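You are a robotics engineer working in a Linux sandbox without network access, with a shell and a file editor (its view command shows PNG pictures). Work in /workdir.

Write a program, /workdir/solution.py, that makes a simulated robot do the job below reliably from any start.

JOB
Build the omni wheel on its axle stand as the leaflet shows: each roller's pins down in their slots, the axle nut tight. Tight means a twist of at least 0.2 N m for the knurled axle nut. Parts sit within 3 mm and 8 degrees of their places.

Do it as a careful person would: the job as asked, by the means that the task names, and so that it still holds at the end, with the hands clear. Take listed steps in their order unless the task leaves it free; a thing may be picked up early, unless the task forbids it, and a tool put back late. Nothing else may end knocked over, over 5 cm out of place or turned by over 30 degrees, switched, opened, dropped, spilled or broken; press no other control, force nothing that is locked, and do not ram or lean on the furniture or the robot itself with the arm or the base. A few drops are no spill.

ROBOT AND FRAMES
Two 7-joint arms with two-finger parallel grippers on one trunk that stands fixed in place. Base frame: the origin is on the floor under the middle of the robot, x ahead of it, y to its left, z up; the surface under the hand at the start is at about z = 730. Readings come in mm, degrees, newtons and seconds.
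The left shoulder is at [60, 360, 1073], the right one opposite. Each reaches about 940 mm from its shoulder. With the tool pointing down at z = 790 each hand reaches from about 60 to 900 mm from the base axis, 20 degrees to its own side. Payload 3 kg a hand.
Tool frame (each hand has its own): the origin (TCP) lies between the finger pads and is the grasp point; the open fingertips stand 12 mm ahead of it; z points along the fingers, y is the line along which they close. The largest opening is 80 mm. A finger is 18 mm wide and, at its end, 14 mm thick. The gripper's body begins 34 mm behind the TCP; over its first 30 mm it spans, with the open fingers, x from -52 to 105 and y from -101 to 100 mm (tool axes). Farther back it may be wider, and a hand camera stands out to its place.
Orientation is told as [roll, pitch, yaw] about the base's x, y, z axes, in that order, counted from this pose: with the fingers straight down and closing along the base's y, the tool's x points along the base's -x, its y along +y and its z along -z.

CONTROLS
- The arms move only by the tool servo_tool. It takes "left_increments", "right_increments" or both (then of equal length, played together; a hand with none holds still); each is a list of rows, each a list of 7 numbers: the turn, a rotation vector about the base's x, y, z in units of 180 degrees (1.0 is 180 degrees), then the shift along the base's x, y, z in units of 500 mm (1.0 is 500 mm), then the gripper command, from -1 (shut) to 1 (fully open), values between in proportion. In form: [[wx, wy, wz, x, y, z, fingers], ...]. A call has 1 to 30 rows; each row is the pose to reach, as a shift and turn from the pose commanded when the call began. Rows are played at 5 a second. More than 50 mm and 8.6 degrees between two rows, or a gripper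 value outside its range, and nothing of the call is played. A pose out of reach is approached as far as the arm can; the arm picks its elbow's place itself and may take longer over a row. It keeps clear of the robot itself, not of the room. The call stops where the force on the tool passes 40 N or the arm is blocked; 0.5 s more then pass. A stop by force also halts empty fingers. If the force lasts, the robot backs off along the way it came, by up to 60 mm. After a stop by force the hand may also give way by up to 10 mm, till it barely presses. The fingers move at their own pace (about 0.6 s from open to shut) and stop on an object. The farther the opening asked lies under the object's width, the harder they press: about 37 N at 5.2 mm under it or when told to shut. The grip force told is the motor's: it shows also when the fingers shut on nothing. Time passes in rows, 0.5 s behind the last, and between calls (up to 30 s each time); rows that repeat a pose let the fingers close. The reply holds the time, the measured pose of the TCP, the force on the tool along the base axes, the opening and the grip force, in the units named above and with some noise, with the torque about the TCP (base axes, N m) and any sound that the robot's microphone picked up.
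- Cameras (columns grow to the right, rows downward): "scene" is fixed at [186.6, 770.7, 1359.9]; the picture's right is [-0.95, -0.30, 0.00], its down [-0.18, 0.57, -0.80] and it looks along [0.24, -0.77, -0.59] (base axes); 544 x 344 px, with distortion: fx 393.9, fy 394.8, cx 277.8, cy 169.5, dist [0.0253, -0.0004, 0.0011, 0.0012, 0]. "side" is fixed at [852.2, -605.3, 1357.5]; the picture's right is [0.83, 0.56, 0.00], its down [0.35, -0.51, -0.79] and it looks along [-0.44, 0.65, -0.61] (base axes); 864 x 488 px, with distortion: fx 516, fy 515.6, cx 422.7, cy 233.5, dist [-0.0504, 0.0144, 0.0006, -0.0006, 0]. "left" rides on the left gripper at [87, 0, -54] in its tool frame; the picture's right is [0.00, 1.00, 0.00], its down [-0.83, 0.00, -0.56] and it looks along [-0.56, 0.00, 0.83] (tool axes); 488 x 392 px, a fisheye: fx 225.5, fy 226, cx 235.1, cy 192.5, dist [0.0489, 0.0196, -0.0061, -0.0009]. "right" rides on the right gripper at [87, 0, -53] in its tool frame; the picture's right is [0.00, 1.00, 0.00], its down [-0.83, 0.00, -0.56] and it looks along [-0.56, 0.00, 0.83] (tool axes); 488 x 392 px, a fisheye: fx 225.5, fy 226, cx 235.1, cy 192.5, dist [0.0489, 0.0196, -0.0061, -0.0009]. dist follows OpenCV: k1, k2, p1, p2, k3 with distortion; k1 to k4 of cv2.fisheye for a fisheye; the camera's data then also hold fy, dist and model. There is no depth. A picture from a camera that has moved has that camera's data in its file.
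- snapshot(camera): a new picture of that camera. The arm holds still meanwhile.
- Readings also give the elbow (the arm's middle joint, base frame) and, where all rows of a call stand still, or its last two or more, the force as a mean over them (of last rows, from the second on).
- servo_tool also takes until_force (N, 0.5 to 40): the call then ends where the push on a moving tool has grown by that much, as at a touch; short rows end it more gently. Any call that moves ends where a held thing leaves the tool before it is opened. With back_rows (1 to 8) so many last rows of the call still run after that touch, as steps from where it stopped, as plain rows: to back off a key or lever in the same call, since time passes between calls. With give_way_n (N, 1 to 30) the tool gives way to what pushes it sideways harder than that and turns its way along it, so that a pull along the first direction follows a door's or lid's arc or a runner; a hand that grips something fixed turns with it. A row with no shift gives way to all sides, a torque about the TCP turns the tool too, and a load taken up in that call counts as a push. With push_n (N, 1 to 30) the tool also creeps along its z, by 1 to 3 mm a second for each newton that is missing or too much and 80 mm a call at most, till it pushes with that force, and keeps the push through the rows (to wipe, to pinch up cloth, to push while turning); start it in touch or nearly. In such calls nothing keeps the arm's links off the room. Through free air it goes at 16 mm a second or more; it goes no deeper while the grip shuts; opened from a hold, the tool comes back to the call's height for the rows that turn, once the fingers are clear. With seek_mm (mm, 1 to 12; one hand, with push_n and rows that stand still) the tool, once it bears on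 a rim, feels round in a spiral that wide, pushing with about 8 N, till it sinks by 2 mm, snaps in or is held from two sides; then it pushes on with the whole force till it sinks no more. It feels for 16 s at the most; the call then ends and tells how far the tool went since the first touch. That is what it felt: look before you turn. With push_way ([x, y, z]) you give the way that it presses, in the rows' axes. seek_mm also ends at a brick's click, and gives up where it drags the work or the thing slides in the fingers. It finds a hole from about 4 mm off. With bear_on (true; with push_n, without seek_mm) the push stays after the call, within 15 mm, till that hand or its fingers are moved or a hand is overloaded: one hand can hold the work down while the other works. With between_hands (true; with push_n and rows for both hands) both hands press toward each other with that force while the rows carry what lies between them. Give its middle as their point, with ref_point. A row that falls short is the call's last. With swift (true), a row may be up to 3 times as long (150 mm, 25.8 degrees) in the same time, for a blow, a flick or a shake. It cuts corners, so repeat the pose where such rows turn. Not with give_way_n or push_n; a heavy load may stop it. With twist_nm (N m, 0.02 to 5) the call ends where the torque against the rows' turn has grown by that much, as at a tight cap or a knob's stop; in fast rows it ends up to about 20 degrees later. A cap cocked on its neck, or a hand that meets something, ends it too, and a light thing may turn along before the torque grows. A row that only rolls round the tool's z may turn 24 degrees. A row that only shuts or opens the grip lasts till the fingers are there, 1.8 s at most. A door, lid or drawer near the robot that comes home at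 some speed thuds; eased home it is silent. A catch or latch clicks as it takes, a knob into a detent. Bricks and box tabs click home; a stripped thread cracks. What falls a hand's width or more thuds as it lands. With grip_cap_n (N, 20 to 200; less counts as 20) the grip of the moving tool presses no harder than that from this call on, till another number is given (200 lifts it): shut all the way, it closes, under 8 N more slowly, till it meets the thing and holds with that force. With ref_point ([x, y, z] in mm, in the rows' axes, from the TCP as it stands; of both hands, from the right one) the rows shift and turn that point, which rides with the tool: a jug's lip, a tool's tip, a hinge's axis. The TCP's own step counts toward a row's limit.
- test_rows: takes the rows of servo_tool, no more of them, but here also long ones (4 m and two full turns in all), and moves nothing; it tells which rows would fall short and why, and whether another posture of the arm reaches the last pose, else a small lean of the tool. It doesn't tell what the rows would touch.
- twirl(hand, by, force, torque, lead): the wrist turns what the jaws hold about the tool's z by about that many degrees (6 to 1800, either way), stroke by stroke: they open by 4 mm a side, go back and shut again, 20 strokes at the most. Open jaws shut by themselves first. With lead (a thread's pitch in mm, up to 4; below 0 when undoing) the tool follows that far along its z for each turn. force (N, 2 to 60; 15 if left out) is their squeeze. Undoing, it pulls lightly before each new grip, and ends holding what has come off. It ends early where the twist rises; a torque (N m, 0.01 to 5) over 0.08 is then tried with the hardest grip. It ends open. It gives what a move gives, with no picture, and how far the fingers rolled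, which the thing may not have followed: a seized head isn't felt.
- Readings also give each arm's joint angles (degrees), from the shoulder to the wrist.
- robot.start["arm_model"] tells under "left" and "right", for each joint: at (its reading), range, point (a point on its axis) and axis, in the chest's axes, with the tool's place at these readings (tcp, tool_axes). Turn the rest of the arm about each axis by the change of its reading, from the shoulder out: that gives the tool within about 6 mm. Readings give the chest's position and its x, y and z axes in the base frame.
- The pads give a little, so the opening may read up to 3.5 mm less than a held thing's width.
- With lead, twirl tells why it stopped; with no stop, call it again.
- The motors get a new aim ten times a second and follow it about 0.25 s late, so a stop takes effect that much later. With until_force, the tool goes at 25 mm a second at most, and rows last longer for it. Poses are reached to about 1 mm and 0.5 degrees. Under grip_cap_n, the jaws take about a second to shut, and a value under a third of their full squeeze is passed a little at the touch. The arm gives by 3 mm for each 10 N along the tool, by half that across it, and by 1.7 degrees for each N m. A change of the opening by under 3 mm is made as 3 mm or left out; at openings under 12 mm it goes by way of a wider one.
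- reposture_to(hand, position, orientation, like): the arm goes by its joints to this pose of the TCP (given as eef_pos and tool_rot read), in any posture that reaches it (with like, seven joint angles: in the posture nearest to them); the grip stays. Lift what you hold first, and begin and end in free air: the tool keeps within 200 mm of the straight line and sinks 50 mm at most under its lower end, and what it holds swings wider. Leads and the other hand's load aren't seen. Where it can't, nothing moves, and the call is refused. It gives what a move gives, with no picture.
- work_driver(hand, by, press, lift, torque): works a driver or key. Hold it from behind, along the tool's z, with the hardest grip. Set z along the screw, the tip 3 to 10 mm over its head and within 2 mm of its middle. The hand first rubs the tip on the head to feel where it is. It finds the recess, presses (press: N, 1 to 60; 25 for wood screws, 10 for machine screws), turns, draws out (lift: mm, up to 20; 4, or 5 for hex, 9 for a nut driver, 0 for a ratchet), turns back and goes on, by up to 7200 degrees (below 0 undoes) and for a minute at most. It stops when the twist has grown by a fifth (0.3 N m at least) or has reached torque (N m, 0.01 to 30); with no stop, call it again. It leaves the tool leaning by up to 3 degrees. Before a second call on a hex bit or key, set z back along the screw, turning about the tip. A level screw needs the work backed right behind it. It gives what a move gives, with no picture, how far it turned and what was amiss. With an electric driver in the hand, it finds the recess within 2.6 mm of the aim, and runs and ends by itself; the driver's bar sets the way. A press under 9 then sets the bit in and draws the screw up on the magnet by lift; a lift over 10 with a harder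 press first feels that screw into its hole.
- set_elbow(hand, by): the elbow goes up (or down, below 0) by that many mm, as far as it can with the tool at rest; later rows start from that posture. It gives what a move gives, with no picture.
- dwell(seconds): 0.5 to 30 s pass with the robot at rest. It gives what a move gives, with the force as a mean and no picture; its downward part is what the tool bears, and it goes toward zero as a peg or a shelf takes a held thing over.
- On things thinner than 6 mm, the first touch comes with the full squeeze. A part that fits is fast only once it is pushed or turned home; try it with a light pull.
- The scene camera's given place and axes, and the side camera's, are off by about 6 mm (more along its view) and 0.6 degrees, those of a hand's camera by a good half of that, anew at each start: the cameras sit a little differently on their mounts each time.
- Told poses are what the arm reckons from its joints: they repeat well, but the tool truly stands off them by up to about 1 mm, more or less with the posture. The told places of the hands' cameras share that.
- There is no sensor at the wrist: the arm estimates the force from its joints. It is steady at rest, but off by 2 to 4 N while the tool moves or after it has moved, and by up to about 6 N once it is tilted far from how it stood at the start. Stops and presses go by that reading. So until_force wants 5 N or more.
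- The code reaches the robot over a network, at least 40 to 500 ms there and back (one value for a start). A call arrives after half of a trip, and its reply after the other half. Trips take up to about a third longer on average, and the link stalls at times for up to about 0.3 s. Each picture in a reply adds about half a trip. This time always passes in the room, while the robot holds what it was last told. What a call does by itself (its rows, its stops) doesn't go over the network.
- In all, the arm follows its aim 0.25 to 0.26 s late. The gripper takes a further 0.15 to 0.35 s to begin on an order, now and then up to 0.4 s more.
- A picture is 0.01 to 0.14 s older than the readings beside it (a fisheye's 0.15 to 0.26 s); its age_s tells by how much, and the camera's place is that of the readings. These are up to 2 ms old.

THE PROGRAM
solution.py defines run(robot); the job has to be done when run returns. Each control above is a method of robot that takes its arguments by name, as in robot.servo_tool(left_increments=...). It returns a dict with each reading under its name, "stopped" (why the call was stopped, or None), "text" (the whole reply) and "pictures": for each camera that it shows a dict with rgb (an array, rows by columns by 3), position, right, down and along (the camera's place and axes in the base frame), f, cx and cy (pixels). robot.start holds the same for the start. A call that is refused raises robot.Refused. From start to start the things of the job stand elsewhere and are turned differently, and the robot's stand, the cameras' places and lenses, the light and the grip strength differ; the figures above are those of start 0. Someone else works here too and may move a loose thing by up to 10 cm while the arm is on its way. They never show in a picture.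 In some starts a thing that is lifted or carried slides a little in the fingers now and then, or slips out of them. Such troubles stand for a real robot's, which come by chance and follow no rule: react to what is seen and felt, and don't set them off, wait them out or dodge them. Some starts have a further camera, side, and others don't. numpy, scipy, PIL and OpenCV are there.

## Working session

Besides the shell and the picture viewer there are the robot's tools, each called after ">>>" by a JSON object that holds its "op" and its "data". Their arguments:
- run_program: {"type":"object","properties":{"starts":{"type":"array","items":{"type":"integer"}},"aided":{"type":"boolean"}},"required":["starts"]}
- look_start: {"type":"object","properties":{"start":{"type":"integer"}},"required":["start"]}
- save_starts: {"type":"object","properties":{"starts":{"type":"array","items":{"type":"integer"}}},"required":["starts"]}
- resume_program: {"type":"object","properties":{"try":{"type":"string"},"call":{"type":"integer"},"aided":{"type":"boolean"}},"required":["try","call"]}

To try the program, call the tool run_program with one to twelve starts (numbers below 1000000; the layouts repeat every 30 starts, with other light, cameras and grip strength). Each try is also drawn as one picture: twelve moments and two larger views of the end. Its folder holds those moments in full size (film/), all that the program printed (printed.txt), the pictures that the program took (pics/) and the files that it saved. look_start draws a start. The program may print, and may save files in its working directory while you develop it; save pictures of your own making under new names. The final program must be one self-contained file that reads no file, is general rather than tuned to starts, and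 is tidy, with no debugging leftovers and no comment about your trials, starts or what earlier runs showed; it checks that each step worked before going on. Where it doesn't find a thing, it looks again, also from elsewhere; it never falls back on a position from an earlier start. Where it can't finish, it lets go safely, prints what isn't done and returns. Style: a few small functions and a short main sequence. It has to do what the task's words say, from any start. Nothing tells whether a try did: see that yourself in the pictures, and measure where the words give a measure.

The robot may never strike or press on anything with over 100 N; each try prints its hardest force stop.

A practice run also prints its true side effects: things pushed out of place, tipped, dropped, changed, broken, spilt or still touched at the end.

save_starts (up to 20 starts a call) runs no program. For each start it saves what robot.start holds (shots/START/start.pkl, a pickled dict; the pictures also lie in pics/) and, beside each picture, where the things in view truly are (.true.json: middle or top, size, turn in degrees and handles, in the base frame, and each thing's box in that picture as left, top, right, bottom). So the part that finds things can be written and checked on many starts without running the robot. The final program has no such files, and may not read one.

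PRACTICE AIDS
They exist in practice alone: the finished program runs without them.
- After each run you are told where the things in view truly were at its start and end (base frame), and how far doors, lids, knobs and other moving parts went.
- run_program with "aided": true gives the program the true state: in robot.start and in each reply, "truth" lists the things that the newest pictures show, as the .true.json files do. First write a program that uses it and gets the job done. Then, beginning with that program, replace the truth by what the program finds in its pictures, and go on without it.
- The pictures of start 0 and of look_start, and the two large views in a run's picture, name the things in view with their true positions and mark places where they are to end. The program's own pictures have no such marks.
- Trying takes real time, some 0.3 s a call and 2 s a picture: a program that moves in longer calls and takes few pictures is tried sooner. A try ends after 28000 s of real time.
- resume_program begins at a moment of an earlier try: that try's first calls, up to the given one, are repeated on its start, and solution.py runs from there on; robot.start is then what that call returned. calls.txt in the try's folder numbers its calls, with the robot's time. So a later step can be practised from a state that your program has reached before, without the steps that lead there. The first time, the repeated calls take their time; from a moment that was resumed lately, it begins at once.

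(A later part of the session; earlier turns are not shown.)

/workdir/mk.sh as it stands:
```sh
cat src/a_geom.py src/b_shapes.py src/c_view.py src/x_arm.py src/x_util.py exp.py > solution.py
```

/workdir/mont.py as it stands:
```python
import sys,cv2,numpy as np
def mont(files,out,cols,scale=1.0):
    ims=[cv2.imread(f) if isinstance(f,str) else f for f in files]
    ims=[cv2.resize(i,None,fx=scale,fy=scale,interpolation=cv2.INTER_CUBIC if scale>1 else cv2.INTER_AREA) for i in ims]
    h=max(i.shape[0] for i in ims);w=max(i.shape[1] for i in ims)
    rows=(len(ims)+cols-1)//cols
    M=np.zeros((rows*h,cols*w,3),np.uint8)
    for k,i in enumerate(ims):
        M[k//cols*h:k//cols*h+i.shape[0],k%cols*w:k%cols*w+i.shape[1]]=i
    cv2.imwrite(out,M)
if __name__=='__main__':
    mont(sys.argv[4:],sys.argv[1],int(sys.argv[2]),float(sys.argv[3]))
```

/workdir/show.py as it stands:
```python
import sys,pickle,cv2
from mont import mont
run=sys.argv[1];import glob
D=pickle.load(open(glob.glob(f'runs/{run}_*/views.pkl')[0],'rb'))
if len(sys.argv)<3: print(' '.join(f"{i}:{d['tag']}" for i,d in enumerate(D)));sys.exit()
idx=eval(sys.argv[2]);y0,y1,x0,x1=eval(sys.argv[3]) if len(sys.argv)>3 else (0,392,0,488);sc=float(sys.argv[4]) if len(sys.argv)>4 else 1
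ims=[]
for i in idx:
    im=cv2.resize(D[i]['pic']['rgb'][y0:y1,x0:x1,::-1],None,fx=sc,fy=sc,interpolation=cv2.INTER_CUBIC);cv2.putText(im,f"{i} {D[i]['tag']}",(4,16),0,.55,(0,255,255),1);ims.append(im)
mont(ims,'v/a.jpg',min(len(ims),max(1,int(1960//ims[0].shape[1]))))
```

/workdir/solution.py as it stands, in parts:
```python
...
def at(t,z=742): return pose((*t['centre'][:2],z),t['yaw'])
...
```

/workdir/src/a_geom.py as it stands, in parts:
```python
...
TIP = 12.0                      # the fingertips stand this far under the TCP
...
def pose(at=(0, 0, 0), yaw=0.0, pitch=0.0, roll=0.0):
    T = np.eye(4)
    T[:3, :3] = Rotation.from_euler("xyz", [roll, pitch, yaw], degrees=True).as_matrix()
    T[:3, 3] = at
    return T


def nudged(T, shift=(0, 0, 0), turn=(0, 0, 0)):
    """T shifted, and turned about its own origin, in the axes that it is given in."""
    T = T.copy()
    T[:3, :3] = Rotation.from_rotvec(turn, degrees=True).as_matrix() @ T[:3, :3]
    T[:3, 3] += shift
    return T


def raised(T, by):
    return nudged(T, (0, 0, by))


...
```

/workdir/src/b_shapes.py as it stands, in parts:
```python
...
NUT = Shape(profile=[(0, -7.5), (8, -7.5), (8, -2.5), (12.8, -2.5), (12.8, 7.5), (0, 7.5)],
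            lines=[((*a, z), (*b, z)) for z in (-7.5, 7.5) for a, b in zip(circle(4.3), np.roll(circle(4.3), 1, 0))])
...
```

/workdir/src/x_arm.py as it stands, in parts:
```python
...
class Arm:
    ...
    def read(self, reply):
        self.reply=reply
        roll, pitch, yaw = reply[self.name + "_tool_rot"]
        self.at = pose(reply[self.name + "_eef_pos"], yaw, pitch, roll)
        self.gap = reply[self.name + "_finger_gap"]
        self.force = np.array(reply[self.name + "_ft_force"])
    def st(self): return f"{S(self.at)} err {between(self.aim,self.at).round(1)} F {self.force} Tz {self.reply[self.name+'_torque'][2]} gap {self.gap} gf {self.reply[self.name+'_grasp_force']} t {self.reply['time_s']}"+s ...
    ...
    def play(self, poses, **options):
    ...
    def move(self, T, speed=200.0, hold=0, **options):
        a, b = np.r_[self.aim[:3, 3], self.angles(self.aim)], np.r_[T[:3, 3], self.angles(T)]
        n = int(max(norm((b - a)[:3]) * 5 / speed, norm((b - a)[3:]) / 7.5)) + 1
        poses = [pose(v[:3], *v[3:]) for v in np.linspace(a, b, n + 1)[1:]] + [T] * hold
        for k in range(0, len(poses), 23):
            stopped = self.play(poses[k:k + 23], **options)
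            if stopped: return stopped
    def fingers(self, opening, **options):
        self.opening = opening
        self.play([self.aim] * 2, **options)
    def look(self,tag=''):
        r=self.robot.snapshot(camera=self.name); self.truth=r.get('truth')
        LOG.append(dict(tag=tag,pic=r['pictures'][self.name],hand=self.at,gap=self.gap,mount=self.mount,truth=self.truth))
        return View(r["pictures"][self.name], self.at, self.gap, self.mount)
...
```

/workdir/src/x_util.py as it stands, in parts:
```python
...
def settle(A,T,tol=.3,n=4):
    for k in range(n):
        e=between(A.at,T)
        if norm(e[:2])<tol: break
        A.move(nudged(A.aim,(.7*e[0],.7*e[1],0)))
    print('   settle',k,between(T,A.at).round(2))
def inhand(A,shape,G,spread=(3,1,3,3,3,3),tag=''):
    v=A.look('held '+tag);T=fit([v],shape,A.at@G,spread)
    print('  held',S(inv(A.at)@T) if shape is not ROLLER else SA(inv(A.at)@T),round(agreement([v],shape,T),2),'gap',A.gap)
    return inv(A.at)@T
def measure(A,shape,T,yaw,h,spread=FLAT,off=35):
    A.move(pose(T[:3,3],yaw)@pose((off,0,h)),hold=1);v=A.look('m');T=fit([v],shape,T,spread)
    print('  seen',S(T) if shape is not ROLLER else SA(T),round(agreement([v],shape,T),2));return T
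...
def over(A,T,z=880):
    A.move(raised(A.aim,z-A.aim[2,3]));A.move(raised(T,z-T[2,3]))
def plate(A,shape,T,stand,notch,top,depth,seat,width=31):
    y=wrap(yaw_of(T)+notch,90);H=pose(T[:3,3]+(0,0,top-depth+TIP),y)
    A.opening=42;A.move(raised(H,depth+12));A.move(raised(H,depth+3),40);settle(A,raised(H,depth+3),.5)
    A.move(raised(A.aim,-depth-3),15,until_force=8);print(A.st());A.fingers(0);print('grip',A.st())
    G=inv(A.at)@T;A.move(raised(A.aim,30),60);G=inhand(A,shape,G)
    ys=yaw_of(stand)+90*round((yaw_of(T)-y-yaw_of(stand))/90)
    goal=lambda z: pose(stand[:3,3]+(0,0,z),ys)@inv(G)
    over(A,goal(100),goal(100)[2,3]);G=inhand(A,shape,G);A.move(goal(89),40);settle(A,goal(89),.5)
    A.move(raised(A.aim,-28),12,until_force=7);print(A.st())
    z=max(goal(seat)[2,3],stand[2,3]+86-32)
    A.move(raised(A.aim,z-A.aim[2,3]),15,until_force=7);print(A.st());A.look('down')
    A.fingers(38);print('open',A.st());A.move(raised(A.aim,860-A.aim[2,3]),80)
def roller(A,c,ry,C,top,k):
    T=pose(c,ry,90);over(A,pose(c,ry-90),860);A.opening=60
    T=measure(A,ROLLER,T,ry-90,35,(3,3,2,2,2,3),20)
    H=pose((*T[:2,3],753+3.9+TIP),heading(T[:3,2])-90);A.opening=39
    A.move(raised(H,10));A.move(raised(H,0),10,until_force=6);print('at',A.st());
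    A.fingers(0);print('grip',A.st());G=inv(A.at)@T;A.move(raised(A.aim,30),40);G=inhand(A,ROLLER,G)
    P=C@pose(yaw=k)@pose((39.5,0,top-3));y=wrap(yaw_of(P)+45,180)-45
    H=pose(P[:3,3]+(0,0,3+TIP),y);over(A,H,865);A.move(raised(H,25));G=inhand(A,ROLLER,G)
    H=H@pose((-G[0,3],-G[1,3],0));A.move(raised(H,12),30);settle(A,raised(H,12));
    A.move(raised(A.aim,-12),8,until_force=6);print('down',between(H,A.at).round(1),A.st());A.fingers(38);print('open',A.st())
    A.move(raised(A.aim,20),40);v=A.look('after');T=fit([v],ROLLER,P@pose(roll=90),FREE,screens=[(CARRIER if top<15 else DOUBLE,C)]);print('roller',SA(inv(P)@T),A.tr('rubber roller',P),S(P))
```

>>> {"op": "run_program", "data": {"starts": [7], "aided": true}}

```text
start 7: the program ran to its end; ended at 288 s after 258 calls; force stops 0; side effects: none; picture: runs/012_start7/film.png
truly, at the start (base frame, mm): axle stand middle [493.0, 64.0, 785.0], turned -42.0 degrees; roller carrier middle [520.0, 220.0, 749.0], turned -162.0 degrees; double carrier middle [600.0, 418.0, 752.0], turned -122.0 degrees; spoked cover middle [647.0, 212.0, 750.0], turned -82.0 degrees; rubber roller middle [449.0, -31.0, 753.0], turned -92.0 degrees; rubber roller middle [447.0, -73.0, 753.0], turned -92.0 degrees; rubber roller middle [446.0, -115.0, 753.0], turned -92.0 degrees; rubber roller middle [445.0, -157.0, 753.0], turned -92.0 degrees; rubber roller middle [548.0, -34.0, 753.0], turned -92.0 degrees; rubber roller middle [547.0, -76.0, 753.0], turned -92.0 degrees; rubber roller middle [546.0, -118.0, 753.0], turned -92.0 degrees; rubber roller middle [545.0, -160.0, 753.0], turned -92.0 degrees; knurled axle nut middle [604.0, 122.0, 749.0], turned 25.0 degrees; omni wheel leaflet middle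 [822.0, 56.0, 863.0], turned -88.0 degrees; blue project board middle [527.0, 107.0, 743.0], turned -92.0 degrees
truly, at the end (base frame, mm): axle stand middle [494.0, 64.0, 785.0], turned -42.0 degrees; roller carrier middle [494.0, 64.0, 771.0], turned 139.0 degrees; double carrier middle [494.0, 64.0, 788.0], turned -131.0 degrees; spoked cover middle [494.0, 64.0, 810.0], turned -41.0 degrees; rubber roller middle [468.0, 35.0, 774.0], turned -131.0 degrees; rubber roller middle [464.0, 90.0, 774.0], turned -41.0 degrees; rubber roller middle [520.0, 94.0, 774.0], turned -131.0 degrees; rubber roller middle [523.0, 38.0, 774.0], turned -41.0 degrees; rubber roller middle [497.0, 25.0, 795.0], turned -86.0 degrees; rubber roller middle [453.0, 62.0, 798.0], turned 0.0 degrees; rubber roller middle [491.0, 102.0, 799.0], turned -84.0 degrees; rubber roller middle [533.0, 67.0, 795.0], turned 4.0 degrees; knurled axle nut middle [604.0, 122.0, 749.0], turned 26.0 degrees; blue project board middle [528.0, 107.0, 743.0], turned -92.0 degrees; omni wheel leaflet middle [822.0, 56.0, 863.0], turned -88.0 degrees
truly, parts that move: brown mailer right inner wall turns from 90 (shut) to 0 (open) degrees: 0 at the start, 0 to 0 on the way, 0 at the end
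0.4] Tz 0.1 gap 37.8 gf 0.1 t 236.6
roller [2.34 1.07 2.18 | tilt 94.4 head -90.3] [([453.0, 62.0, 798.0], -1.0, 9)] [455.44 62.05 796.83 | r-0.1 p0.1 y-176.9]
  seen [548.99 -33.72 754.04 | tilt 90.2 head -2.1] 0.52
at [549.70 -33.80 768.20 | r-0.2 p0.2 y-91.9] err [ 0.7 -0.1 -0.7  0.2  0.2  0.2] F [ 0.8 -1.3 -0.9] Tz 0.02 gap 38.7 gf 0.0 t 246.2
grip [549.40 -33.90 768.40 | r-0.2 p0.2 y-92.0] err [ 0.4 -0.2 -0.5  0.2  0.2  0.1] F [-0.1 -1.1 -0.7] Tz -0.01 gap 30.7 gf 39.5 t 247.6
  held [0.67 0.41 -14.78 | tilt 89.6 head 89.9] 0.75 gap 30.7
  held [1.26 0.43 -15.37 | tilt 89.1 head 90.1] 0.91 gap 30.7
   settle 3 [-0.21  0.24  0.3  -0.11  0.19  0.11]
   STOP stopped in row 8 (left hand): the force on the tool changed by as much as was asked; the c [496.40 25.70 815.80 | r-0.2 p0.0 y-86.8] err [-0.1 -0.4  4.  -0.   0.2  0.1] F [ 0.3 -0.3  1.1] Tz 0.04 gap 30.7 gf 39.9 t 258.5
down [-0.1 -0.3  4.  -0.   0.2  0.1] [496.40 25.70 815.80 | r-0.2 p0.0 y-86.8] err [0. 0. 0. 0. 0. 0.] F [ 0.3 -0.3  1.1] Tz 0.04 gap 30.7 gf 39.9 t 258.5
open [497.20 26.40 815.50 | r-0.2 p0.0 y-86.8] err [ 0.8  0.7 -0.3  0.   0.   0. ] F [ 0.2 -0.7  0.7] Tz 0.01 gap 37.8 gf 0.2 t 259.6
roller [-1.19 -0.32 -0.81 | tilt 88.7 head -92.6] [([497.0, 25.0, 795.0], -86.0, 55)] [497.00 24.73 796.80 | r0.1 p0.1 y-86.9]
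  seen [647.80 211.76 742.57 | r-0.1 p0.1 y-81.9] 0.9
   settle 0 [-0.1   0.44 -0.27  0.    0.   -0.02]
[648.20 211.70 762.90 | r0.0 p0.0 y-36.9] err [ 0.4 -0.1  0.   0.   0.  -0. ] F [0.3 0.5 2.6] Tz 0.11 gap 41.8 gf 0.0 t 270.3
grip [648.10 211.70 762.90 | r0.0 p0.0 y-36.9] err [ 0.3 -0.1  0.   0.   0.  -0. ] F [0.6 0.8 2.2] Tz 0.07 gap 26.4 gf 39.8 t 272.2
  held [-0.46 0.16 -19.70 | r-0.0 p-0.1 y-45.1] 0.89 gap 26.4
  held [-0.41 -0.65 -20.09 | r-0.2 p0.1 y-45.2] 0.89 gap 26.4
   settle 3 [-0.19  0.42 -0.4   0.11 -0.04 -0.02]
[494.00 64.40 824.40 | r0.2 p-0.2 y3.2] err [ 0.2 -0.7  0.7  0.1  0.1 -0.1] F [-1.3 -4.5  5.8] Tz 0.01 gap 26.4 gf 40.4 t 283.4
   STOP stopped in row 2 (left hand): the force on the tool changed by as much as was asked; the c [494.40 64.10 824.10 | r0.3 p-0.3 y3.3] err [ 0.6 -1.   4.7  0.2 -0.  -0. ] F [ 0.7 -3.2  4.4] Tz -0.02 gap 26.4 gf 39.9 t 284.6
[494.40 64.10 824.10 | r0.3 p-0.3 y3.3] err [0. 0. 0. 0. 0. 0.] F [ 0.7 -3.2  4.4] Tz -0.02 gap 26.4 gf 39.9 t 284.6
open [494.60 65.70 823.90 | r0.3 p-0.3 y3.3] err [ 0.2  1.6 -0.2  0.   0.   0. ] F [ 0.4 -3.3  2.5] Tz 0.09 gap 38.4 gf 0.1 t 286.1
  seen [494.44 64.20 803.59 | r0.3 p3.9 y-41.5] 0.77
```

```bash
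cd /workdir && cut -c1-200 runs/012_start7/printed.txt | grep -v "^at \|^grip" | sed 's/stopped in row.*; the c//' | head -90; python3 show.py 012
```

```text
[520.07 220.23 742.92 | r-0.1 p-0.2 y-162.4] [-1.12  0.22  4.94 -0.18  0.12  0.06] 0.7794983386993408
[493.70 63.87 743.42 | r0.3 p-0.1 y-41.8] 0.6770834922790527
   settle 3 [-0.37  0.27 -0.02 -0.13 -0.25 -0.09]
[519.70 220.30 759.70 | r-0.2 p-0.2 y17.5] err [ 0.2 -0.3 -0.2 -0.1 -0.3 -0.1] F [0.2 0.8 1.2] Tz 0.1 gap 41.9 gf 0.1 t 35.3
  held [0.48 -0.19 -16.64 | r-0.3 p-0.1 y-180.0] 0.81 gap 30.4
  held [-0.05 -0.08 -16.85 | r-0.2 p-0.2 y-179.9] 0.84 gap 30.4
   settle 2 [ 0.42  0.22  0.53 -0.06  0.22  0.17]
[493.80 63.70 821.10 | r-0.4 p-0.1 y-41.7] err [ 0.  -0.5 -0.2 -0.1  0.2  0.2] F [ 2.8 -2.   1.2] Tz -0.04 gap 30.4 gf 40.0 t 46.8
[493.80 63.70 797.40 | r-0.4 p-0.1 y-41.7] err [ 0.  -0.5 -0.  -0.1  0.2  0.2] F [ 0.7 -0.8  0.5] Tz 0.05 gap 30.4 gf 39.9 t 49.0
open [493.80 63.70 797.50 | r-0.4 p-0.1 y-41.7] err [ 0.  -0.5  0.1 -0.1  0.2  0.2] F [ 1.1 -1.   0.8] Tz 0.07 gap 38.4 gf 0.1 t 50.4
  seen [494.21 64.35 764.61 | r0.3 p0.1 y-41.8] 0.76
8
  seen [445.35 -157.13 752.61 | tilt 89.5 head -1.6] 0.62
  held [0.22 0.27 -15.50 | tilt 89.7 head 90.2] 1.0 gap 30.7
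  held [1.07 0.42 -15.45 | tilt 89.9 head 90.0] 0.77 gap 30.7
   settle 3 [ 0.67  0.15 -0.14 -0.22  0.06 -0.26]
down [ 1.  -0.4 -0.3 -0.2  0.1 -0.3] [523.50 38.00 790.10 | r-0.2 p-0.1 y-42.1] err [ 0.9 -0.5 -0.3 -0.2  0.1 -0.3] F [ 0.4 -0.4  0.8] Tz -0.01 gap 30.7 gf 40.6 t 75.4
open [523.50 38.00 790.10 | r-0.2 p-0.1 y-41.6] err [ 0.9 -0.5 -0.3 -0.2  0.1  0.2] F [ 0.7 -0.2  0.8] Tz 0.01 gap 37.8 gf 0.0 t 76.8
roller [-2.49 -1.00 1.54 | tilt 86.5 head -93.9] [([523.0, 38.0, 774.0], -41.0, 11)] [523.61 37.95 775.44 | r0.3 p0.1 y-41.8]
  seen [446.64 -114.76 754.41 | tilt 90.0 head -2.0] 0.67
  held [1.42 0.57 -16.18 | tilt 89.9 head 90.1] 1.0 gap 30.7
  held [0.33 0.29 -15.47 | tilt 90.3 head 90.2] 0.55 gap 30.7
   settle 2 [-0.13  0.14  0.1   0.07  0.07 -0.16]
down [-0.5 -0.3  0.7  0.1  0.1 -0.3] [520.00 93.90 791.40 | r-0.1 p0.0 y-132.1] err [-0.  -0.8  0.7  0.1  0.1 -0.3] F [-0.5 -4.2  4.1] Tz -0.12 gap 30.7 gf 39.5 t 97.2
open [520.80 94.50 790.30 | r-0.2 p0.0 y-132.0] err [ 0.8 -0.2 -0.4  0.1  0.1 -0.2] F [-0.1 -2.8  3. ] Tz -0.11 gap 37.8 gf 0.0 t 98.3
roller [11.06 2.06 8.81 | tilt 85.4 head -85.4] [([519.0, 93.0, 774.0], -131.0, 11)] [520.53 93.72 775.70 | r0.1 p-0.3 y48.2]
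  seen [447.64 -72.69 754.20 | tilt 90.0 head -1.8] 0.68
  held [1.04 0.65 -15.33 | tilt 90.1 head 89.8] 0.81 gap 30.7
  held [0.95 0.28 -15.16 | tilt 90.2 head 89.8] 0.83 gap 30.7
   settle 1 [ 0.15  0.14 -0.07 -0.22  0.06 -0.26]
   STOP  [464.10 91.20 798.80 | r-0.2 p-0.1 y-42.1] err [ 0.7 -0.5  8.2 -0.2  0.1 -0.3] F [ 1.2 -0.7  3.3] Tz 
down [ 0.2  0.1  8.2 -0.2  0.1 -0.3] [464.10 91.20 798.80 | r-0.2 p-0.1 y-42.1] err [0. 0. 0. 0. 0. 0.] F [ 1.2 -0.7  3.3] Tz -0.11 gap 30.7 gf 40.7 t 117.5
open [464.10 91.20 798.80 | r-0.2 p-0.1 y-42.1] err [0. 0. 0. 0. 0. 0.] F [ 1.8 -1.   2. ] Tz -0.11 gap 37.8 gf 0.1 t 118.9
roller [-0.42 1.15 -0.38 | tilt 90.5 head -91.1] [([464.0, 90.0, 774.0], -42.0, 35)] [464.75 90.64 775.57 | r-0.3 p-0.1 y138.2]
  seen [448.65 -30.92 753.90 | tilt 90.3 head -1.8] 0.64
  held [1.31 0.42 -15.27 | tilt 90.1 head 89.4] 0.73 gap 30.7
  held [0.54 0.32 -16.45 | tilt 90.5 head 89.9] 0.8 gap 30.7
   settle 1 [ 0.14 -0.18  0.09 -0.13 -0.15  0.14]
   STOP  [467.80 35.10 794.30 | r0.3 p0.1 y-131.7] err [-1.  -0.2  4.  -0.1 -0.3  0.1] F [ 1.2  1.3 -1.2] Tz -
down [-0.2 -0.4  4.  -0.1 -0.3  0.1] [467.80 35.10 794.30 | r0.3 p0.1 y-131.7] err [0. 0. 0. 0. 0. 0.] F [ 1.2  1.3 -1.2] Tz -0.09 gap 30.7 gf 39.9 t 138.7
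open [468.40 35.60 794.60 | r0.3 p0.1 y-131.7] err [0.6 0.5 0.3 0.  0.  0. ] F [ 0.7  1.2 -1.1] Tz -0.11 gap 37.8 gf 0.0 t 140.0
roller [-1.16 0.11 0.16 | tilt 90.4 head -90.1] [([468.0, 35.0, 774.0], -131.0, 11)] [467.84 34.86 775.31 | r-0.1 p0.3 y-131.8]
  seen [600.71 417.87 742.79 | r0.0 p-0.0 y-122.6] 0.81
   settle 1 [ 0.39  0.23 -0.09 -0.08 -0.12 -0.03]
[601.10 417.90 766.10 | r-0.1 p-0.1 y12.4] err [ 0.7  0.3  0.5 -0.1 -0.1 -0. ] F [ 0.7 -0.7  0.5] Tz 0.01 gap 41.8 gf 0.2 t 152.3
  held [-0.10 -0.71 -23.13 | r-0.2 p0.0 y-135.2] 0.83 gap 30.6
  held [-0.49 -0.80 -23.21 | r-0.3 p-0.1 y-135.2] 0.83 gap 30.6
   settle 0 [ 0.17  0.08  0.08 -0.28 -0.03  0.13]
[494.00 64.60 827.10 | r-0.5 p-0.2 y3.5] err [-0.5 -0.6  0.3 -0.4  0.1  0.1] F [-1.9 -3.6 -0.1] Tz -0.01 gap 30.6 gf 39.9 t 162.7
[494.20 64.70 802.40 | r-0.4 p-0.3 y3.4] err [-0.3 -0.5  0.7 -0.3 -0.   0. ] F [-0.2 -2.9  1.1] Tz 0.04 gap 30.6 gf 39.8 t 165.0
open [494.80 64.90 802.70 | r-0.5 p-0.3 y3.4] err [ 0.3 -0.3  1.  -0.4 -0.   0. ] F [ 1.1 -0.8  0.8] Tz -0.02 gap 37.6 gf 0.2 t 166.5
  seen [494.90 64.21 779.08 | r0.1 p0.0 y-41.9] 0.78
  seen [545.79 -159.33 752.66 | tilt 89.8 head -1.6] 0.71
  held [0.58 0.13 -15.70 | tilt 89.7 head 89.7] 1.0 gap 30.7
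  held [1.50 -0.71 -15.81 | tilt 89.7 head 89.5] 0.95 gap 30.7
   settle 3 [ 0.31  0.07 -0.13 -0.3  -0.02  0.02]
down [-0.2 -0.1  0.3 -0.2 -0.   0. ] [532.60 66.80 812.20 | r-0.2 p0.0 y3.1] err [ 0.7  0.1  0.3 -0.2 -0.   0. ] F [-1.1  0.1  1.5] Tz 0.04 gap 30.7 gf 39.8 t 191.7
open [532.60 66.80 812.20 | r-0.2 p0.0 y3.1] err [ 0.7  0.1  0.3 -0.2 -0.   0. ] F [-1.1  0.   1.7] Tz 0.05 gap 37.8 gf 0.1 t 193.1
roller [-2.66 0.66 1.00 | tilt 93.5 head -85.0] [([533.0, 67.0, 795.0], 3.0, 11)] [534.32 66.30 796.93 | r0.1 p-0.1 y3.1]
  seen [546.62 -117.45 753.93 | tilt 91.0 head -0.0] 0.55
  held [1.21 0.24 -15.38 | tilt 90.5 head 90.1] 1.0 gap 30.7
  held [1.06 0.21 -14.96 | tilt 90.8 head 90.0] 0.77 gap 30.7
   settle 0 [-0.08  0.14  0.34  0.    0.    0.02]
   STOP  [493.50 104.10 821.40 | r0.0 p0.0 y-86.9] err [ 1.  -0.6  9.4  0.   0.   0. ] F [-1.  -1.1  1.9] Tz 0
down [ 1.  -0.6  9.4  0.   0.   0. ] [493.50 104.10 821.40 | r0.0 p0.0 y-86.9] err [0. 0. 0. 0. 0. 0.] F [-1.  -1.1  1.9] Tz 0.04 gap 30.7 gf 40.5 t 212.3
open [493.10 104.80 821.00 | r0.0 p0.0 y-86.9] err [-0.4  0.7 -0.4  0.   0.   0. ] F [-0.5 -0.8  0.6] Tz -0.01 gap 37.8 gf 0.1 t 213.4
roller [2.37 0.91 5.57 | tilt 92.9 head -82.0] [([491.0, 104.0, 804.0], -89.0, 14)] [492.75 103.62 796.96 | r-0.1 p-0.1 y93.1]
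  seen [547.63 -75.68 753.95 | tilt 90.0 head -1.6] 0.56
  held [1.85 0.46 -14.51 | tilt 89.2 head 90.4] 1.0 gap 30.7
  held [2.57 -0.22 -13.92 | tilt 89.4 head 90.1] 0.84 gap 30.7
   settle 3 [ 0.34 -0.03 -0.63 -0.09 -0.11  0.12]
   STOP  [452.50 62.90 819.40 | r-0.0 p-0.1 y3.2] err [-1.1  0.9  7.6  0.  -0.1  0.1] F [1.7 0.1 1.8] Tz 0.11 
down [-0.4  0.8  7.6  0.  -0.1  0.1] [452.50 62.90 819.40 | r-0.0 p-0.1 y3.2] err [0. 0. 0. 0. 0. 0.] F [1.7 0.1 1.8] Tz 0.11 gap 30.7 gf 40.0 t 235.4
open [452.40 62.90 819.30 | r-0.0 p-0.1 y3.2] err [-0.1  0.  -0.1  0.   0.   0. ] F [2.  0.  0.4] Tz 0.1 gap 37.8 gf 0.1 t 236.6
roller [2.34 1.07 2.18 | tilt 94.4 head -90.3] [([453.0, 62.0, 798.0], -1.0, 9)] [455.44 62.05 796.83 | r-0.1 p0.1 y-176.9]
  seen [548.99 -33.72 754.04 | tilt 90.2 head -2.1] 0.52
  held [0.67 0.41 -14.78 | tilt 89.6 head 89.9] 0.75 gap 30.7
  held [1.26 0.43 -15.37 | tilt 89.1 head 90.1] 0.91 gap 30.7
   settle 3 [-0.21  0.24  0.3  -0.11  0.19  0.11]
   STOP  [496.40 25.70 815.80 | r-0.2 p0.0 y-86.8] err [-0.1 -0.4  4.  -0.   0.2  0.1] F [ 0.3 -0.3  1.1] Tz 0
down [-0.1 -0.3  4.  -0.   0.2  0.1] [496.40 25.70 815.80 | r-0.2 p0.0 y-86.8] err [0. 0. 0. 0. 0. 0.] F [ 0.3 -0.3  1.1] Tz 0.04 gap 30.7 gf 39.9 t 258.5
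open [497.20 26.40 815.50 | r-0.2 p0.0 y-86.8] err [ 0.8  0.7 -0.3  0.   0.   0. ] F [ 0.2 -0.7  0.7] Tz 0.01 gap 37.8 gf 0.2 t 259.6
roller [-1.19 -0.32 -0.81 | tilt 88.7 head -92.6] [([497.0, 25.0, 795.0], -86.0, 55)] [497.00 24.73 796.80 | r0.1 p0.1 y-86.9]
  seen [647.80 211.76 742.57 | r-0.1 p0.1 y-81.9] 0.9
   settle 0 [-0.1   0.44 -0.27  0.    0.   -0.02]
[648.20 211.70 762.90 | r0.0 p0.0 y-36.9] err [ 0.4 -0.1  0.   0.   0.  -0. ] F [0.3 0.5 2.6] Tz 0.11 gap 41.8 gf 0.0 t 270.3
  held [-0.46 0.16 -19.70 | r-0.0 p-0.1 y-45.1] 0.89 gap 26.4
  held [-0.41 -0.65 -20.09 | r-0.2 p0.1 y-45.2] 0.89 gap 26.4
   settle 3 [-0.19  0.42 -0.4   0.11 -0.04 -0.02]
[494.00 64.40 824.40 | r0.2 p-0.2 y3.2] err [ 0.2 -0.7  0.7  0.1  0.1 -0.1] F [-1.3 -4.5  5.8] Tz 0.01 gap 26.4 gf 40.4 t 283.4
0:cal 1:cal 2:cal 3:stand 4:stand 5:stand 6:held  7:held  8:down 9:m 10:m 11:held  12:held  13:after 14:m 15:held  16:held  17:after 18:m 19:held  20:held  21:after 22:m 23:held  24:held  25:after 26:m 27:held  28:held  29:down 30:m 31:m 32:held  33:held  34:after 35:m 36:held  37:held  38:after 39:m 40:held  41:held  42:after 43:m 44:held  45:held  46:after 47:m 48:held  49:held  50:down 51:m
```

```bash
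cd /workdir && sed -i 's/A.move(raised(A.aim,-12),8,until_force=6)/A.move(raised(A.aim,-12.5),12)/; s/A.move(raised(H,0),10,until_force=6)/A.move(raised(H,0),12)/; s/until_force=7/until_force=11/g; s/until_force=8/until_force=11/' src/x_util.py && sh mk.sh
```

```text
(no output)
```

>>> {"op": "run_program", "data": {"starts": [7], "aided": true}}

```text
start 7: the program ran to its end; ended at 286 s after 254 calls; force stops 0; side effects: none; picture: runs/013_start7/film.png
truly, at the start (base frame, mm): axle stand middle [493.0, 64.0, 785.0], turned -42.0 degrees; roller carrier middle [520.0, 220.0, 749.0], turned -162.0 degrees; double carrier middle [600.0, 418.0, 752.0], turned -122.0 degrees; spoked cover middle [647.0, 212.0, 750.0], turned -82.0 degrees; rubber roller middle [449.0, -31.0, 753.0], turned -92.0 degrees; rubber roller middle [447.0, -73.0, 753.0], turned -92.0 degrees; rubber roller middle [446.0, -115.0, 753.0], turned -92.0 degrees; rubber roller middle [445.0, -157.0, 753.0], turned -92.0 degrees; rubber roller middle [548.0, -34.0, 753.0], turned -92.0 degrees; rubber roller middle [547.0, -76.0, 753.0], turned -92.0 degrees; rubber roller middle [546.0, -118.0, 753.0], turned -92.0 degrees; rubber roller middle [545.0, -160.0, 753.0], turned -92.0 degrees; knurled axle nut middle [604.0, 122.0, 749.0], turned 25.0 degrees; omni wheel leaflet middle [822.0, 56.0, 863.0], turned -88.0 degrees; blue project board middle [527.0, 107.0, 743.0], turned -92.0 degrees
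truly, at the end (base frame, mm): axle stand middle [493.0, 64.0, 785.0], turned -42.0 degrees; roller carrier middle [493.0, 64.0, 771.0], turned 139.0 degrees; double carrier middle [493.0, 64.0, 788.0], turned -131.0 degrees; spoked cover middle [493.0, 64.0, 807.0], turned -41.0 degrees; rubber roller middle [467.0, 35.0, 774.0], turned -132.0 degrees; rubber roller middle [464.0, 90.0, 774.0], turned -41.0 degrees; rubber roller middle [519.0, 94.0, 774.0], turned -131.0 degrees; rubber roller middle [522.0, 38.0, 774.0], turned -41.0 degrees; rubber roller middle [496.0, 25.0, 795.0], turned -87.0 degrees; rubber roller middle [453.0, 62.0, 795.0], turned 3.0 degrees; rubber roller middle [490.0, 104.0, 795.0], turned -86.0 degrees; rubber roller middle [532.0, 67.0, 795.0], turned 3.0 degrees; knurled axle nut middle [604.0, 122.0, 749.0], turned 25.0 degrees; blue project board middle [527.0, 107.0, 743.0], turned -92.0 degrees; omni wheel leaflet middle [822.0, 56.0, 863.0], turned -88.0 degrees
truly, parts that move: brown mailer right inner wall turns from 90 (shut) to 0 (open) degrees: 0 at the start, 0 to 0 on the way, 0 at the end
er [1.34 -1.02 1.33 | tilt 86.2 head -88.7] [([454.0, 63.0, 795.0], 1.0, 11)] [454.81 61.60 796.65 | r-0.1 p0.2 y-177.0]
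  seen [548.87 -34.13 754.07 | tilt 90.5 head -1.6] 0.53
at [549.40 -34.10 769.10 | r-0.2 p0.0 y-91.5] err [0.5 0.  0.2 0.  0.2 0.1] F [ 0.9 -1.3 -0.6] Tz 0.06 gap 39.0 gf 0.2 t 246.0
grip [549.10 -34.10 769.20 | r-0.3 p0.0 y-91.5] err [0.2 0.  0.3 0.  0.3 0.1] F [-0.5 -1.3 -0.4] Tz 0.02 gap 30.7 gf 40.0 t 247.4
  held [0.73 1.00 -15.76 | tilt 89.6 head 89.7] 0.77 gap 30.7
  held [0.55 0.77 -17.06 | tilt 89.4 head 89.6] 0.87 gap 30.7
   settle 0 [ 0.16  0.16 -0.25  0.01 -0.1  -0.13]
   STOP None [496.60 23.60 819.30 | r0.8 p-0.1 y-87.0] err [ 1.1 -1.1  8.1 -0.1 -0.8 -0. ] F [-3.7  2.9 17.9] Tz 0.05 gap 30.7 gf 40.0 t 254.7
down [ 1.1 -1.1  7.6 -0.1 -0.8 -0. ] [496.60 23.60 819.30 | r0.8 p-0.1 y-87.0] err [0. 0. 0. 0. 0. 0.] F [-3.7  2.9 17.9] Tz 0.05 gap 30.7 gf 40.0 t 254.7
open [496.60 23.50 820.20 | r0.8 p-0.1 y-87.0] err [ 0.  -0.1  0.9  0.   0.   0. ] F [ 0.8  0.4 -0.5] Tz -0.08 gap 37.8 gf 0.1 t 256.7
   STOP None [495.60 25.10 830.80 | r0.1 p0.0 y-86.9] err [-1.   1.5 -8.5  0.1  0.7  0.1] F [ 0.2 -0.6 -0.7] Tz -0.12 gap 37.8 gf 0.0 t 257.9
roller [-1.83 -0.19 -0.52 | tilt 90.7 head -88.8] [([496.0, 25.0, 795.0], -87.0, 6)] [496.35 24.24 796.75 | r0.2 p0.1 y-87.0]
  seen [647.88 211.91 742.48 | r0.1 p0.1 y-81.8] 0.87
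   settle 1 [-0.08 -0.41  0.42 -0.02  0.14  0.14]
[647.70 211.80 763.30 | r-0.1 p0.1 y-36.7] err [-0.1 -0.5  0.5 -0.   0.1  0.1] F [ 1.7 -0.1  1.7] Tz 0.15 gap 41.8 gf 0.0 t 268.2
grip [647.70 211.80 763.10 | r-0.1 p0.1 y-36.7] err [-0.1 -0.5  0.3 -0.   0.1  0.1] F [1.7 0.2 1.6] Tz 0.15 gap 26.4 gf 39.9 t 269.9
  held [0.06 0.01 -20.50 | r0.1 p-0.2 y-45.3] 0.87 gap 26.4
  held [0.19 -0.48 -20.44 | r-0.2 p0.1 y-45.2] 0.9 gap 26.4
   settle 3 [-0.28  0.31 -0.05  0.08  0.22 -0.13]
[494.00 63.90 826.00 | r-0.1 p-0.1 y3.0] err [ 0.5 -0.8  2.2 -0.1  0.1 -0.1] F [ 0.3 -0.6  6.7] Tz -0.07 gap 26.2 gf 40.0 t 281.4
   STOP stopped in row 2 (left hand): the force on the tool changed by as much as was asked; the c [493.90 64.20 825.80 | r-0.2 p-0.1 y3.0] err [ 0.4 -0.5  6.3 -0.2  0.1 -0.1] F [ 0.9 -0.4  2.7] Tz -0.02 gap 26.2 gf 39.8 t 282.7
[493.90 64.20 825.80 | r-0.2 p-0.1 y3.0] err [0. 0. 0. 0. 0. 0.] F [ 0.9 -0.4  2.7] Tz -0.02 gap 26.2 gf 39.8 t 282.7
open [493.90 64.20 825.80 | r-0.2 p-0.1 y3.0] err [0. 0. 0. 0. 0. 0.] F [ 0.9 -0.4  2.5] Tz -0.03 gap 38.2 gf 0.0 t 284.0
  seen [493.80 63.99 800.09 | r0.3 p-0.1 y-41.1] 0.77
```

```bash
cd /workdir && cp exp.py exp_stack.py && tail -3 runs/013_start7/calls.txt; cat > exp.py <<'EOF'
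def tt(robot):
    D={}
    for t in robot.snapshot(camera='left')['truth']:
        if t['name'] in('axle stand','knurled axle nut','spoked cover'): D[t['name'][:6]]=(t['centre'],t['yaw'],t['tilt'])
    print('   truth',D)
def main(robot):
    L=Arm(robot,'left');L.mount[:]=nudged(np.eye(4),(-1.12,.22,4.94),(-.18,.12,.06))
    T=pose((604,122,750),0);over(L,pose(T[:3,3]));L.opening=50
    T=measure(L,NUT,T,0,45,(5,5,1,1,1,1),25)
    H=pose(T[:3,3]+(0,0,-3+TIP));L.opening=36;L.move(raised(H,15));L.move(H,15);L.fingers(0);print(L.st())
    G=inv(L.at)@T;L.move(raised(L.aim,30),40);G=inhand(L,NUT,G,(3,1,1,3,3,1))
    tip=pose((493.8,64,828.6))
    goal=lambda z:raised(tip,7.5+z)@inv(G)
    over(L,goal(15),870);L.move(goal(4),40);G=inhand(L,NUT,G,(3,1,1,3,3,1));L.move(goal(2),20);settle(L,goal(2))
    for z in (0,-1,-2,-3,-4):
        L.move(raised(L.aim,goal(z)[2,3]-L.aim[2,3]),10,hold=2);print(z,L.st())
    tt(robot)
    for k in range(3):
        r=robot.twirl(hand='left',by=720 if k==0 else 1800,lead=1.25,torque=0.3);L.read(r);print(r['stopped'],L.st());tt(robot)
    L.aim=L.at;L.opening=L.gap
    L.move(raised(L.aim,40));L.look('end')
EOF
sh mk.sh
```

```text
252 285.1 s servo_tool
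253 286.1 s servo_tool
254 286.2 s snapshot
```

>>> {"op": "resume_program", "data": {"try": "013_start7", "call": 253, "aided": true}}

```text
start 7: the program ran to its end; ended at 481 s after 32 calls; force stops 0; side effects: none; picture: runs/014_start7/film.png
truly, at the start (base frame, mm): axle stand middle [493.0, 64.0, 785.0], turned -42.0 degrees; roller carrier middle [520.0, 220.0, 749.0], turned -162.0 degrees; double carrier middle [600.0, 418.0, 752.0], turned -122.0 degrees; spoked cover middle [647.0, 212.0, 750.0], turned -82.0 degrees; rubber roller middle [449.0, -31.0, 753.0], turned -92.0 degrees; rubber roller middle [447.0, -73.0, 753.0], turned -92.0 degrees; rubber roller middle [446.0, -115.0, 753.0], turned -92.0 degrees; rubber roller middle [445.0, -157.0, 753.0], turned -92.0 degrees; rubber roller middle [548.0, -34.0, 753.0], turned -92.0 degrees; rubber roller middle [547.0, -76.0, 753.0], turned -92.0 degrees; rubber roller middle [546.0, -118.0, 753.0], turned -92.0 degrees; rubber roller middle [545.0, -160.0, 753.0], turned -92.0 degrees; knurled axle nut middle [604.0, 122.0, 749.0], turned 25.0 degrees; omni wheel leaflet middle [822.0, 56.0, 863.0], turned -88.0 degrees; blue project board middle [527.0, 107.0, 743.0], turned -92.0 degrees
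truly, at the end (base frame, mm): axle stand middle [493.0, 64.0, 785.0], turned -43.0 degrees; roller carrier middle [493.0, 64.0, 771.0], turned 137.0 degrees; double carrier middle [493.0, 64.0, 788.0], turned -133.0 degrees; spoked cover middle [493.0, 64.0, 807.0], turned -43.0 degrees; rubber roller middle [466.0, 35.0, 774.0], turned -133.0 degrees; rubber roller middle [465.0, 91.0, 774.0], turned -43.0 degrees; rubber roller middle [520.0, 93.0, 774.0], turned -133.0 degrees; rubber roller middle [521.0, 37.0, 774.0], turned -43.0 degrees; rubber roller middle [494.0, 24.0, 795.0], turned -89.0 degrees; rubber roller middle [454.0, 63.0, 795.0], turned 2.0 degrees; rubber roller middle [492.0, 103.0, 795.0], turned -88.0 degrees; rubber roller middle [532.0, 65.0, 795.0], turned 2.0 degrees; knurled axle nut middle [493.0, 64.0, 823.0], turned 48.0 degrees; blue project board middle [527.0, 107.0, 743.0], turned -92.0 degrees; omni wheel leaflet middle [822.0, 56.0, 863.0], turned -88.0 degrees
truly, parts that move: brown mailer right inner wall turns from 90 (shut) to 0 (open) degrees: 0 at the start, 0 to 0 on the way, 0 at the end
  seen [604.49 121.98 749.90 | r0.1 p-0.1 y-0.0] 0.94
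[604.70 121.50 758.50 | r-0.2 p-0.2 y0.0] err [ 0.2 -0.5 -0.4 -0.2 -0.2 -0. ] F [-0.1 -1.4  1.3] Tz -0.06 gap 25.0 gf 40.1 t 293.8
  held [-0.06 -0.20 -8.23 | r0.3 p0.1 y0.0] 0.84 gap 25.0
  held [-1.07 -0.16 -7.73 | r0.2 p0.1 y0.0] 0.66 gap 25.0
   settle 3 [ 0.05  0.11  0.17 -0.39 -0.41 -0.  ]
0 [494.70 64.20 844.10 | r-0.6 p-0.5 y0.0] err [ 0.3 -0.1  0.3 -0.4 -0.4 -0. ] F [1.2 0.5 0.3] Tz 0.07 gap 25.0 gf 39.8 t 304.4
-1 [494.50 64.30 843.20 | r-0.6 p-0.5 y0.0] err [ 0.1 -0.   0.4 -0.4 -0.4 -0. ] F [1.  0.5 0.1] Tz 0.1 gap 25.0 gf 40.2 t 305.6
-2 [494.80 64.30 842.00 | r-0.6 p-0.5 y0.0] err [ 0.4 -0.   0.2 -0.4 -0.4 -0. ] F [1.5 0.1 0.1] Tz 0.15 gap 25.0 gf 40.0 t 306.8
-3 [494.70 64.20 841.20 | r-0.6 p-0.5 y0.0] err [ 0.3 -0.1  0.4 -0.4 -0.4 -0. ] F [ 1.1 -0.2  0.5] Tz 0.16 gap 25.0 gf 40.2 t 307.9
-4 [494.60 64.00 840.10 | r-0.6 p-0.5 y0.0] err [ 0.2 -0.3  0.3 -0.4 -0.4 -0. ] F [ 1.  -0.7  0.3] Tz 0.14 gap 25.0 gf 40.2 t 309.1
   truth {'axle s': ([493.0, 64.0, 785.0], -42.0, 0), 'spoked': ([493.0, 64.0, 807.0], -41.0, 0), 'knurle': ([494.0, 64.0, 831.0], 25.0, 1)}
None [492.00 64.40 840.80 | r0.5 p0.5 y179.2] err [-2.400e+00  1.000e-01  1.000e+00 -9.000e-01  1.100e+00  1.792e+02] F [ 0.5  1.  -1. ] Tz 0.03 gap 39.8 gf 0.1 t 350.9 !fingers rolled: 720.0  !strokes: 5
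   truth {'axle s': ([493.0, 64.0, 785.0], -43.0, 0), 'spoked': ([493.0, 64.0, 807.0], -42.0, 0), 'knurle': ([493.0, 64.0, 828.0], 19.0, 0)}
None [493.00 64.30 842.50 | r-0.2 p0.8 y98.8] err [-1.4 -0.   2.7 -0.8  0.7 98.8] F [ 0.1 -1.   0.2] Tz -0.05 gap 38.6 gf 0.0 t 419.7 !fingers rolled: 980.0  !strokes: 6
   truth {'axle s': ([493.0, 64.0, 785.0], -43.0, 0), 'spoked': ([493.0, 64.0, 807.0], -43.0, 0), 'knurle': ([493.0, 64.0, 824.0], 115.0, 0)}
None [492.50 64.90 840.50 | r-0.4 p0.6 y93.3] err [-1.9  0.6  0.7 -0.7  0.4 93.3] F [ 0.9 -1.1  0.1] Tz 0.03 gap 38.2 gf 0.1 t 479.6 !fingers rolled: 421.0  !strokes: 6
   truth {'axle s': ([493.0, 64.0, 785.0], -43.0, 0), 'spoked': ([493.0, 64.0, 807.0], -43.0, 0), 'knurle': ([493.0, 64.0, 823.0], 48.0, 0)}
```

```bash
cd /workdir && tail -12 runs/014_start7/calls.txt; python3 show.py 014 "[0,1,2,3]" "[60,392,60,420]" 1.3
```

```text
274 306.8 s servo_tool
275 307.9 s servo_tool
276 309.1 s servo_tool
277 309.2 s snapshot
278 350.9 s twirl
279 351.0 s snapshot
280 419.7 s twirl
281 419.8 s snapshot
282 479.6 s twirl
283 479.7 s snapshot
284 480.7 s servo_tool
285 480.7 s snapshot
```

View /workdir/v/a.jpg

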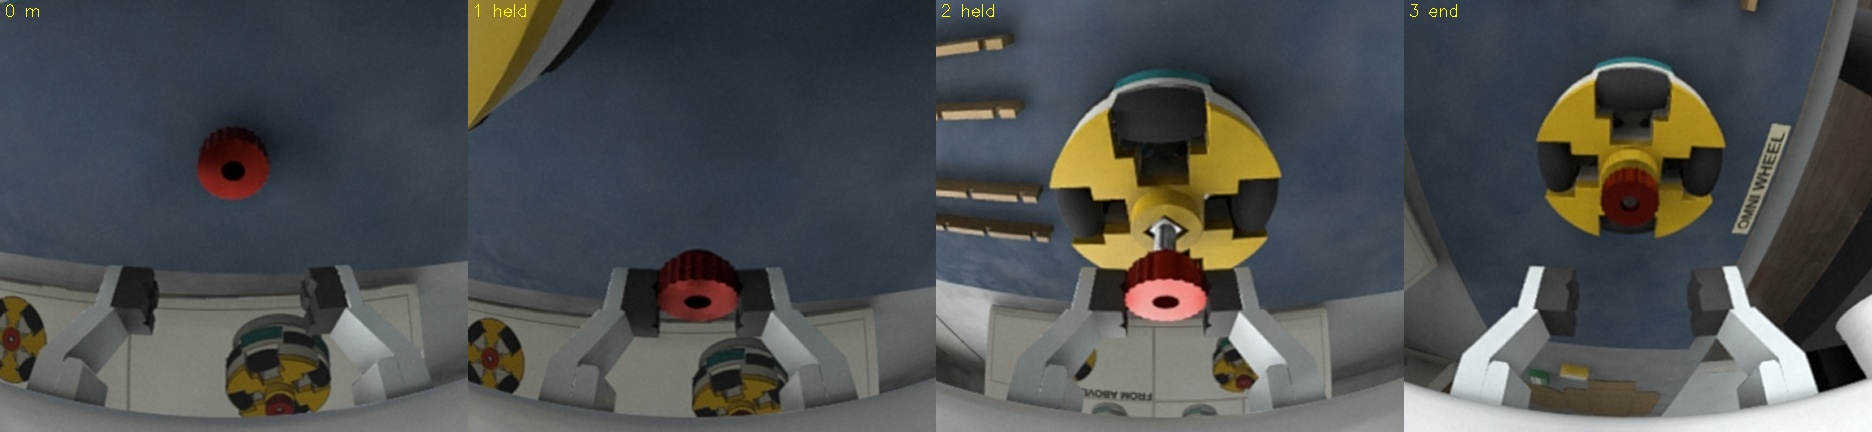

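```bash
cd /workdir && cat > exp.py <<'EOF'
def tt(robot):
    D={}
    for t in robot.snapshot(camera='left')['truth']:
        if t['name'] in('axle stand','knurled axle nut','spoked cover'): D[t['name'][:6]]=(t['centre'],t['yaw'],t['tilt'])
    print('   truth',D)
def main(robot):
    L=Arm(robot,'left');L.opening=0
    for z in range(3):
        L.move(raised(L.aim,-1),10,hold=2);print(z,L.st())
    tt(robot)
    z=L.at[2,3]
    for k in range(4):
        r=robot.twirl(hand='left',by=720,lead=1.5,torque=0.3);L.read(r);print(L.st(),[l for l in r['text'].split('\n') if not l.startswith(('left_','right_','chest'))],[k for k in r if not k.startswith(('left','right'))]);tt(robot)
        L.aim=L.at;L.opening=L.gap;z=max(830.5,z-3)
        L.play([raised(L.aim,z-L.aim[2,3])])
    L.fingers(0)
    for k in range(6):
        L.play([nudged(L.aim,turn=(0,0,-3))]*3);print(L.st())
    tt(robot)
    L.fingers(38)
    L.play([raised(L.aim,40)]);L.look('end')
EOF
sh mk.sh
```

```text
(no output)
```

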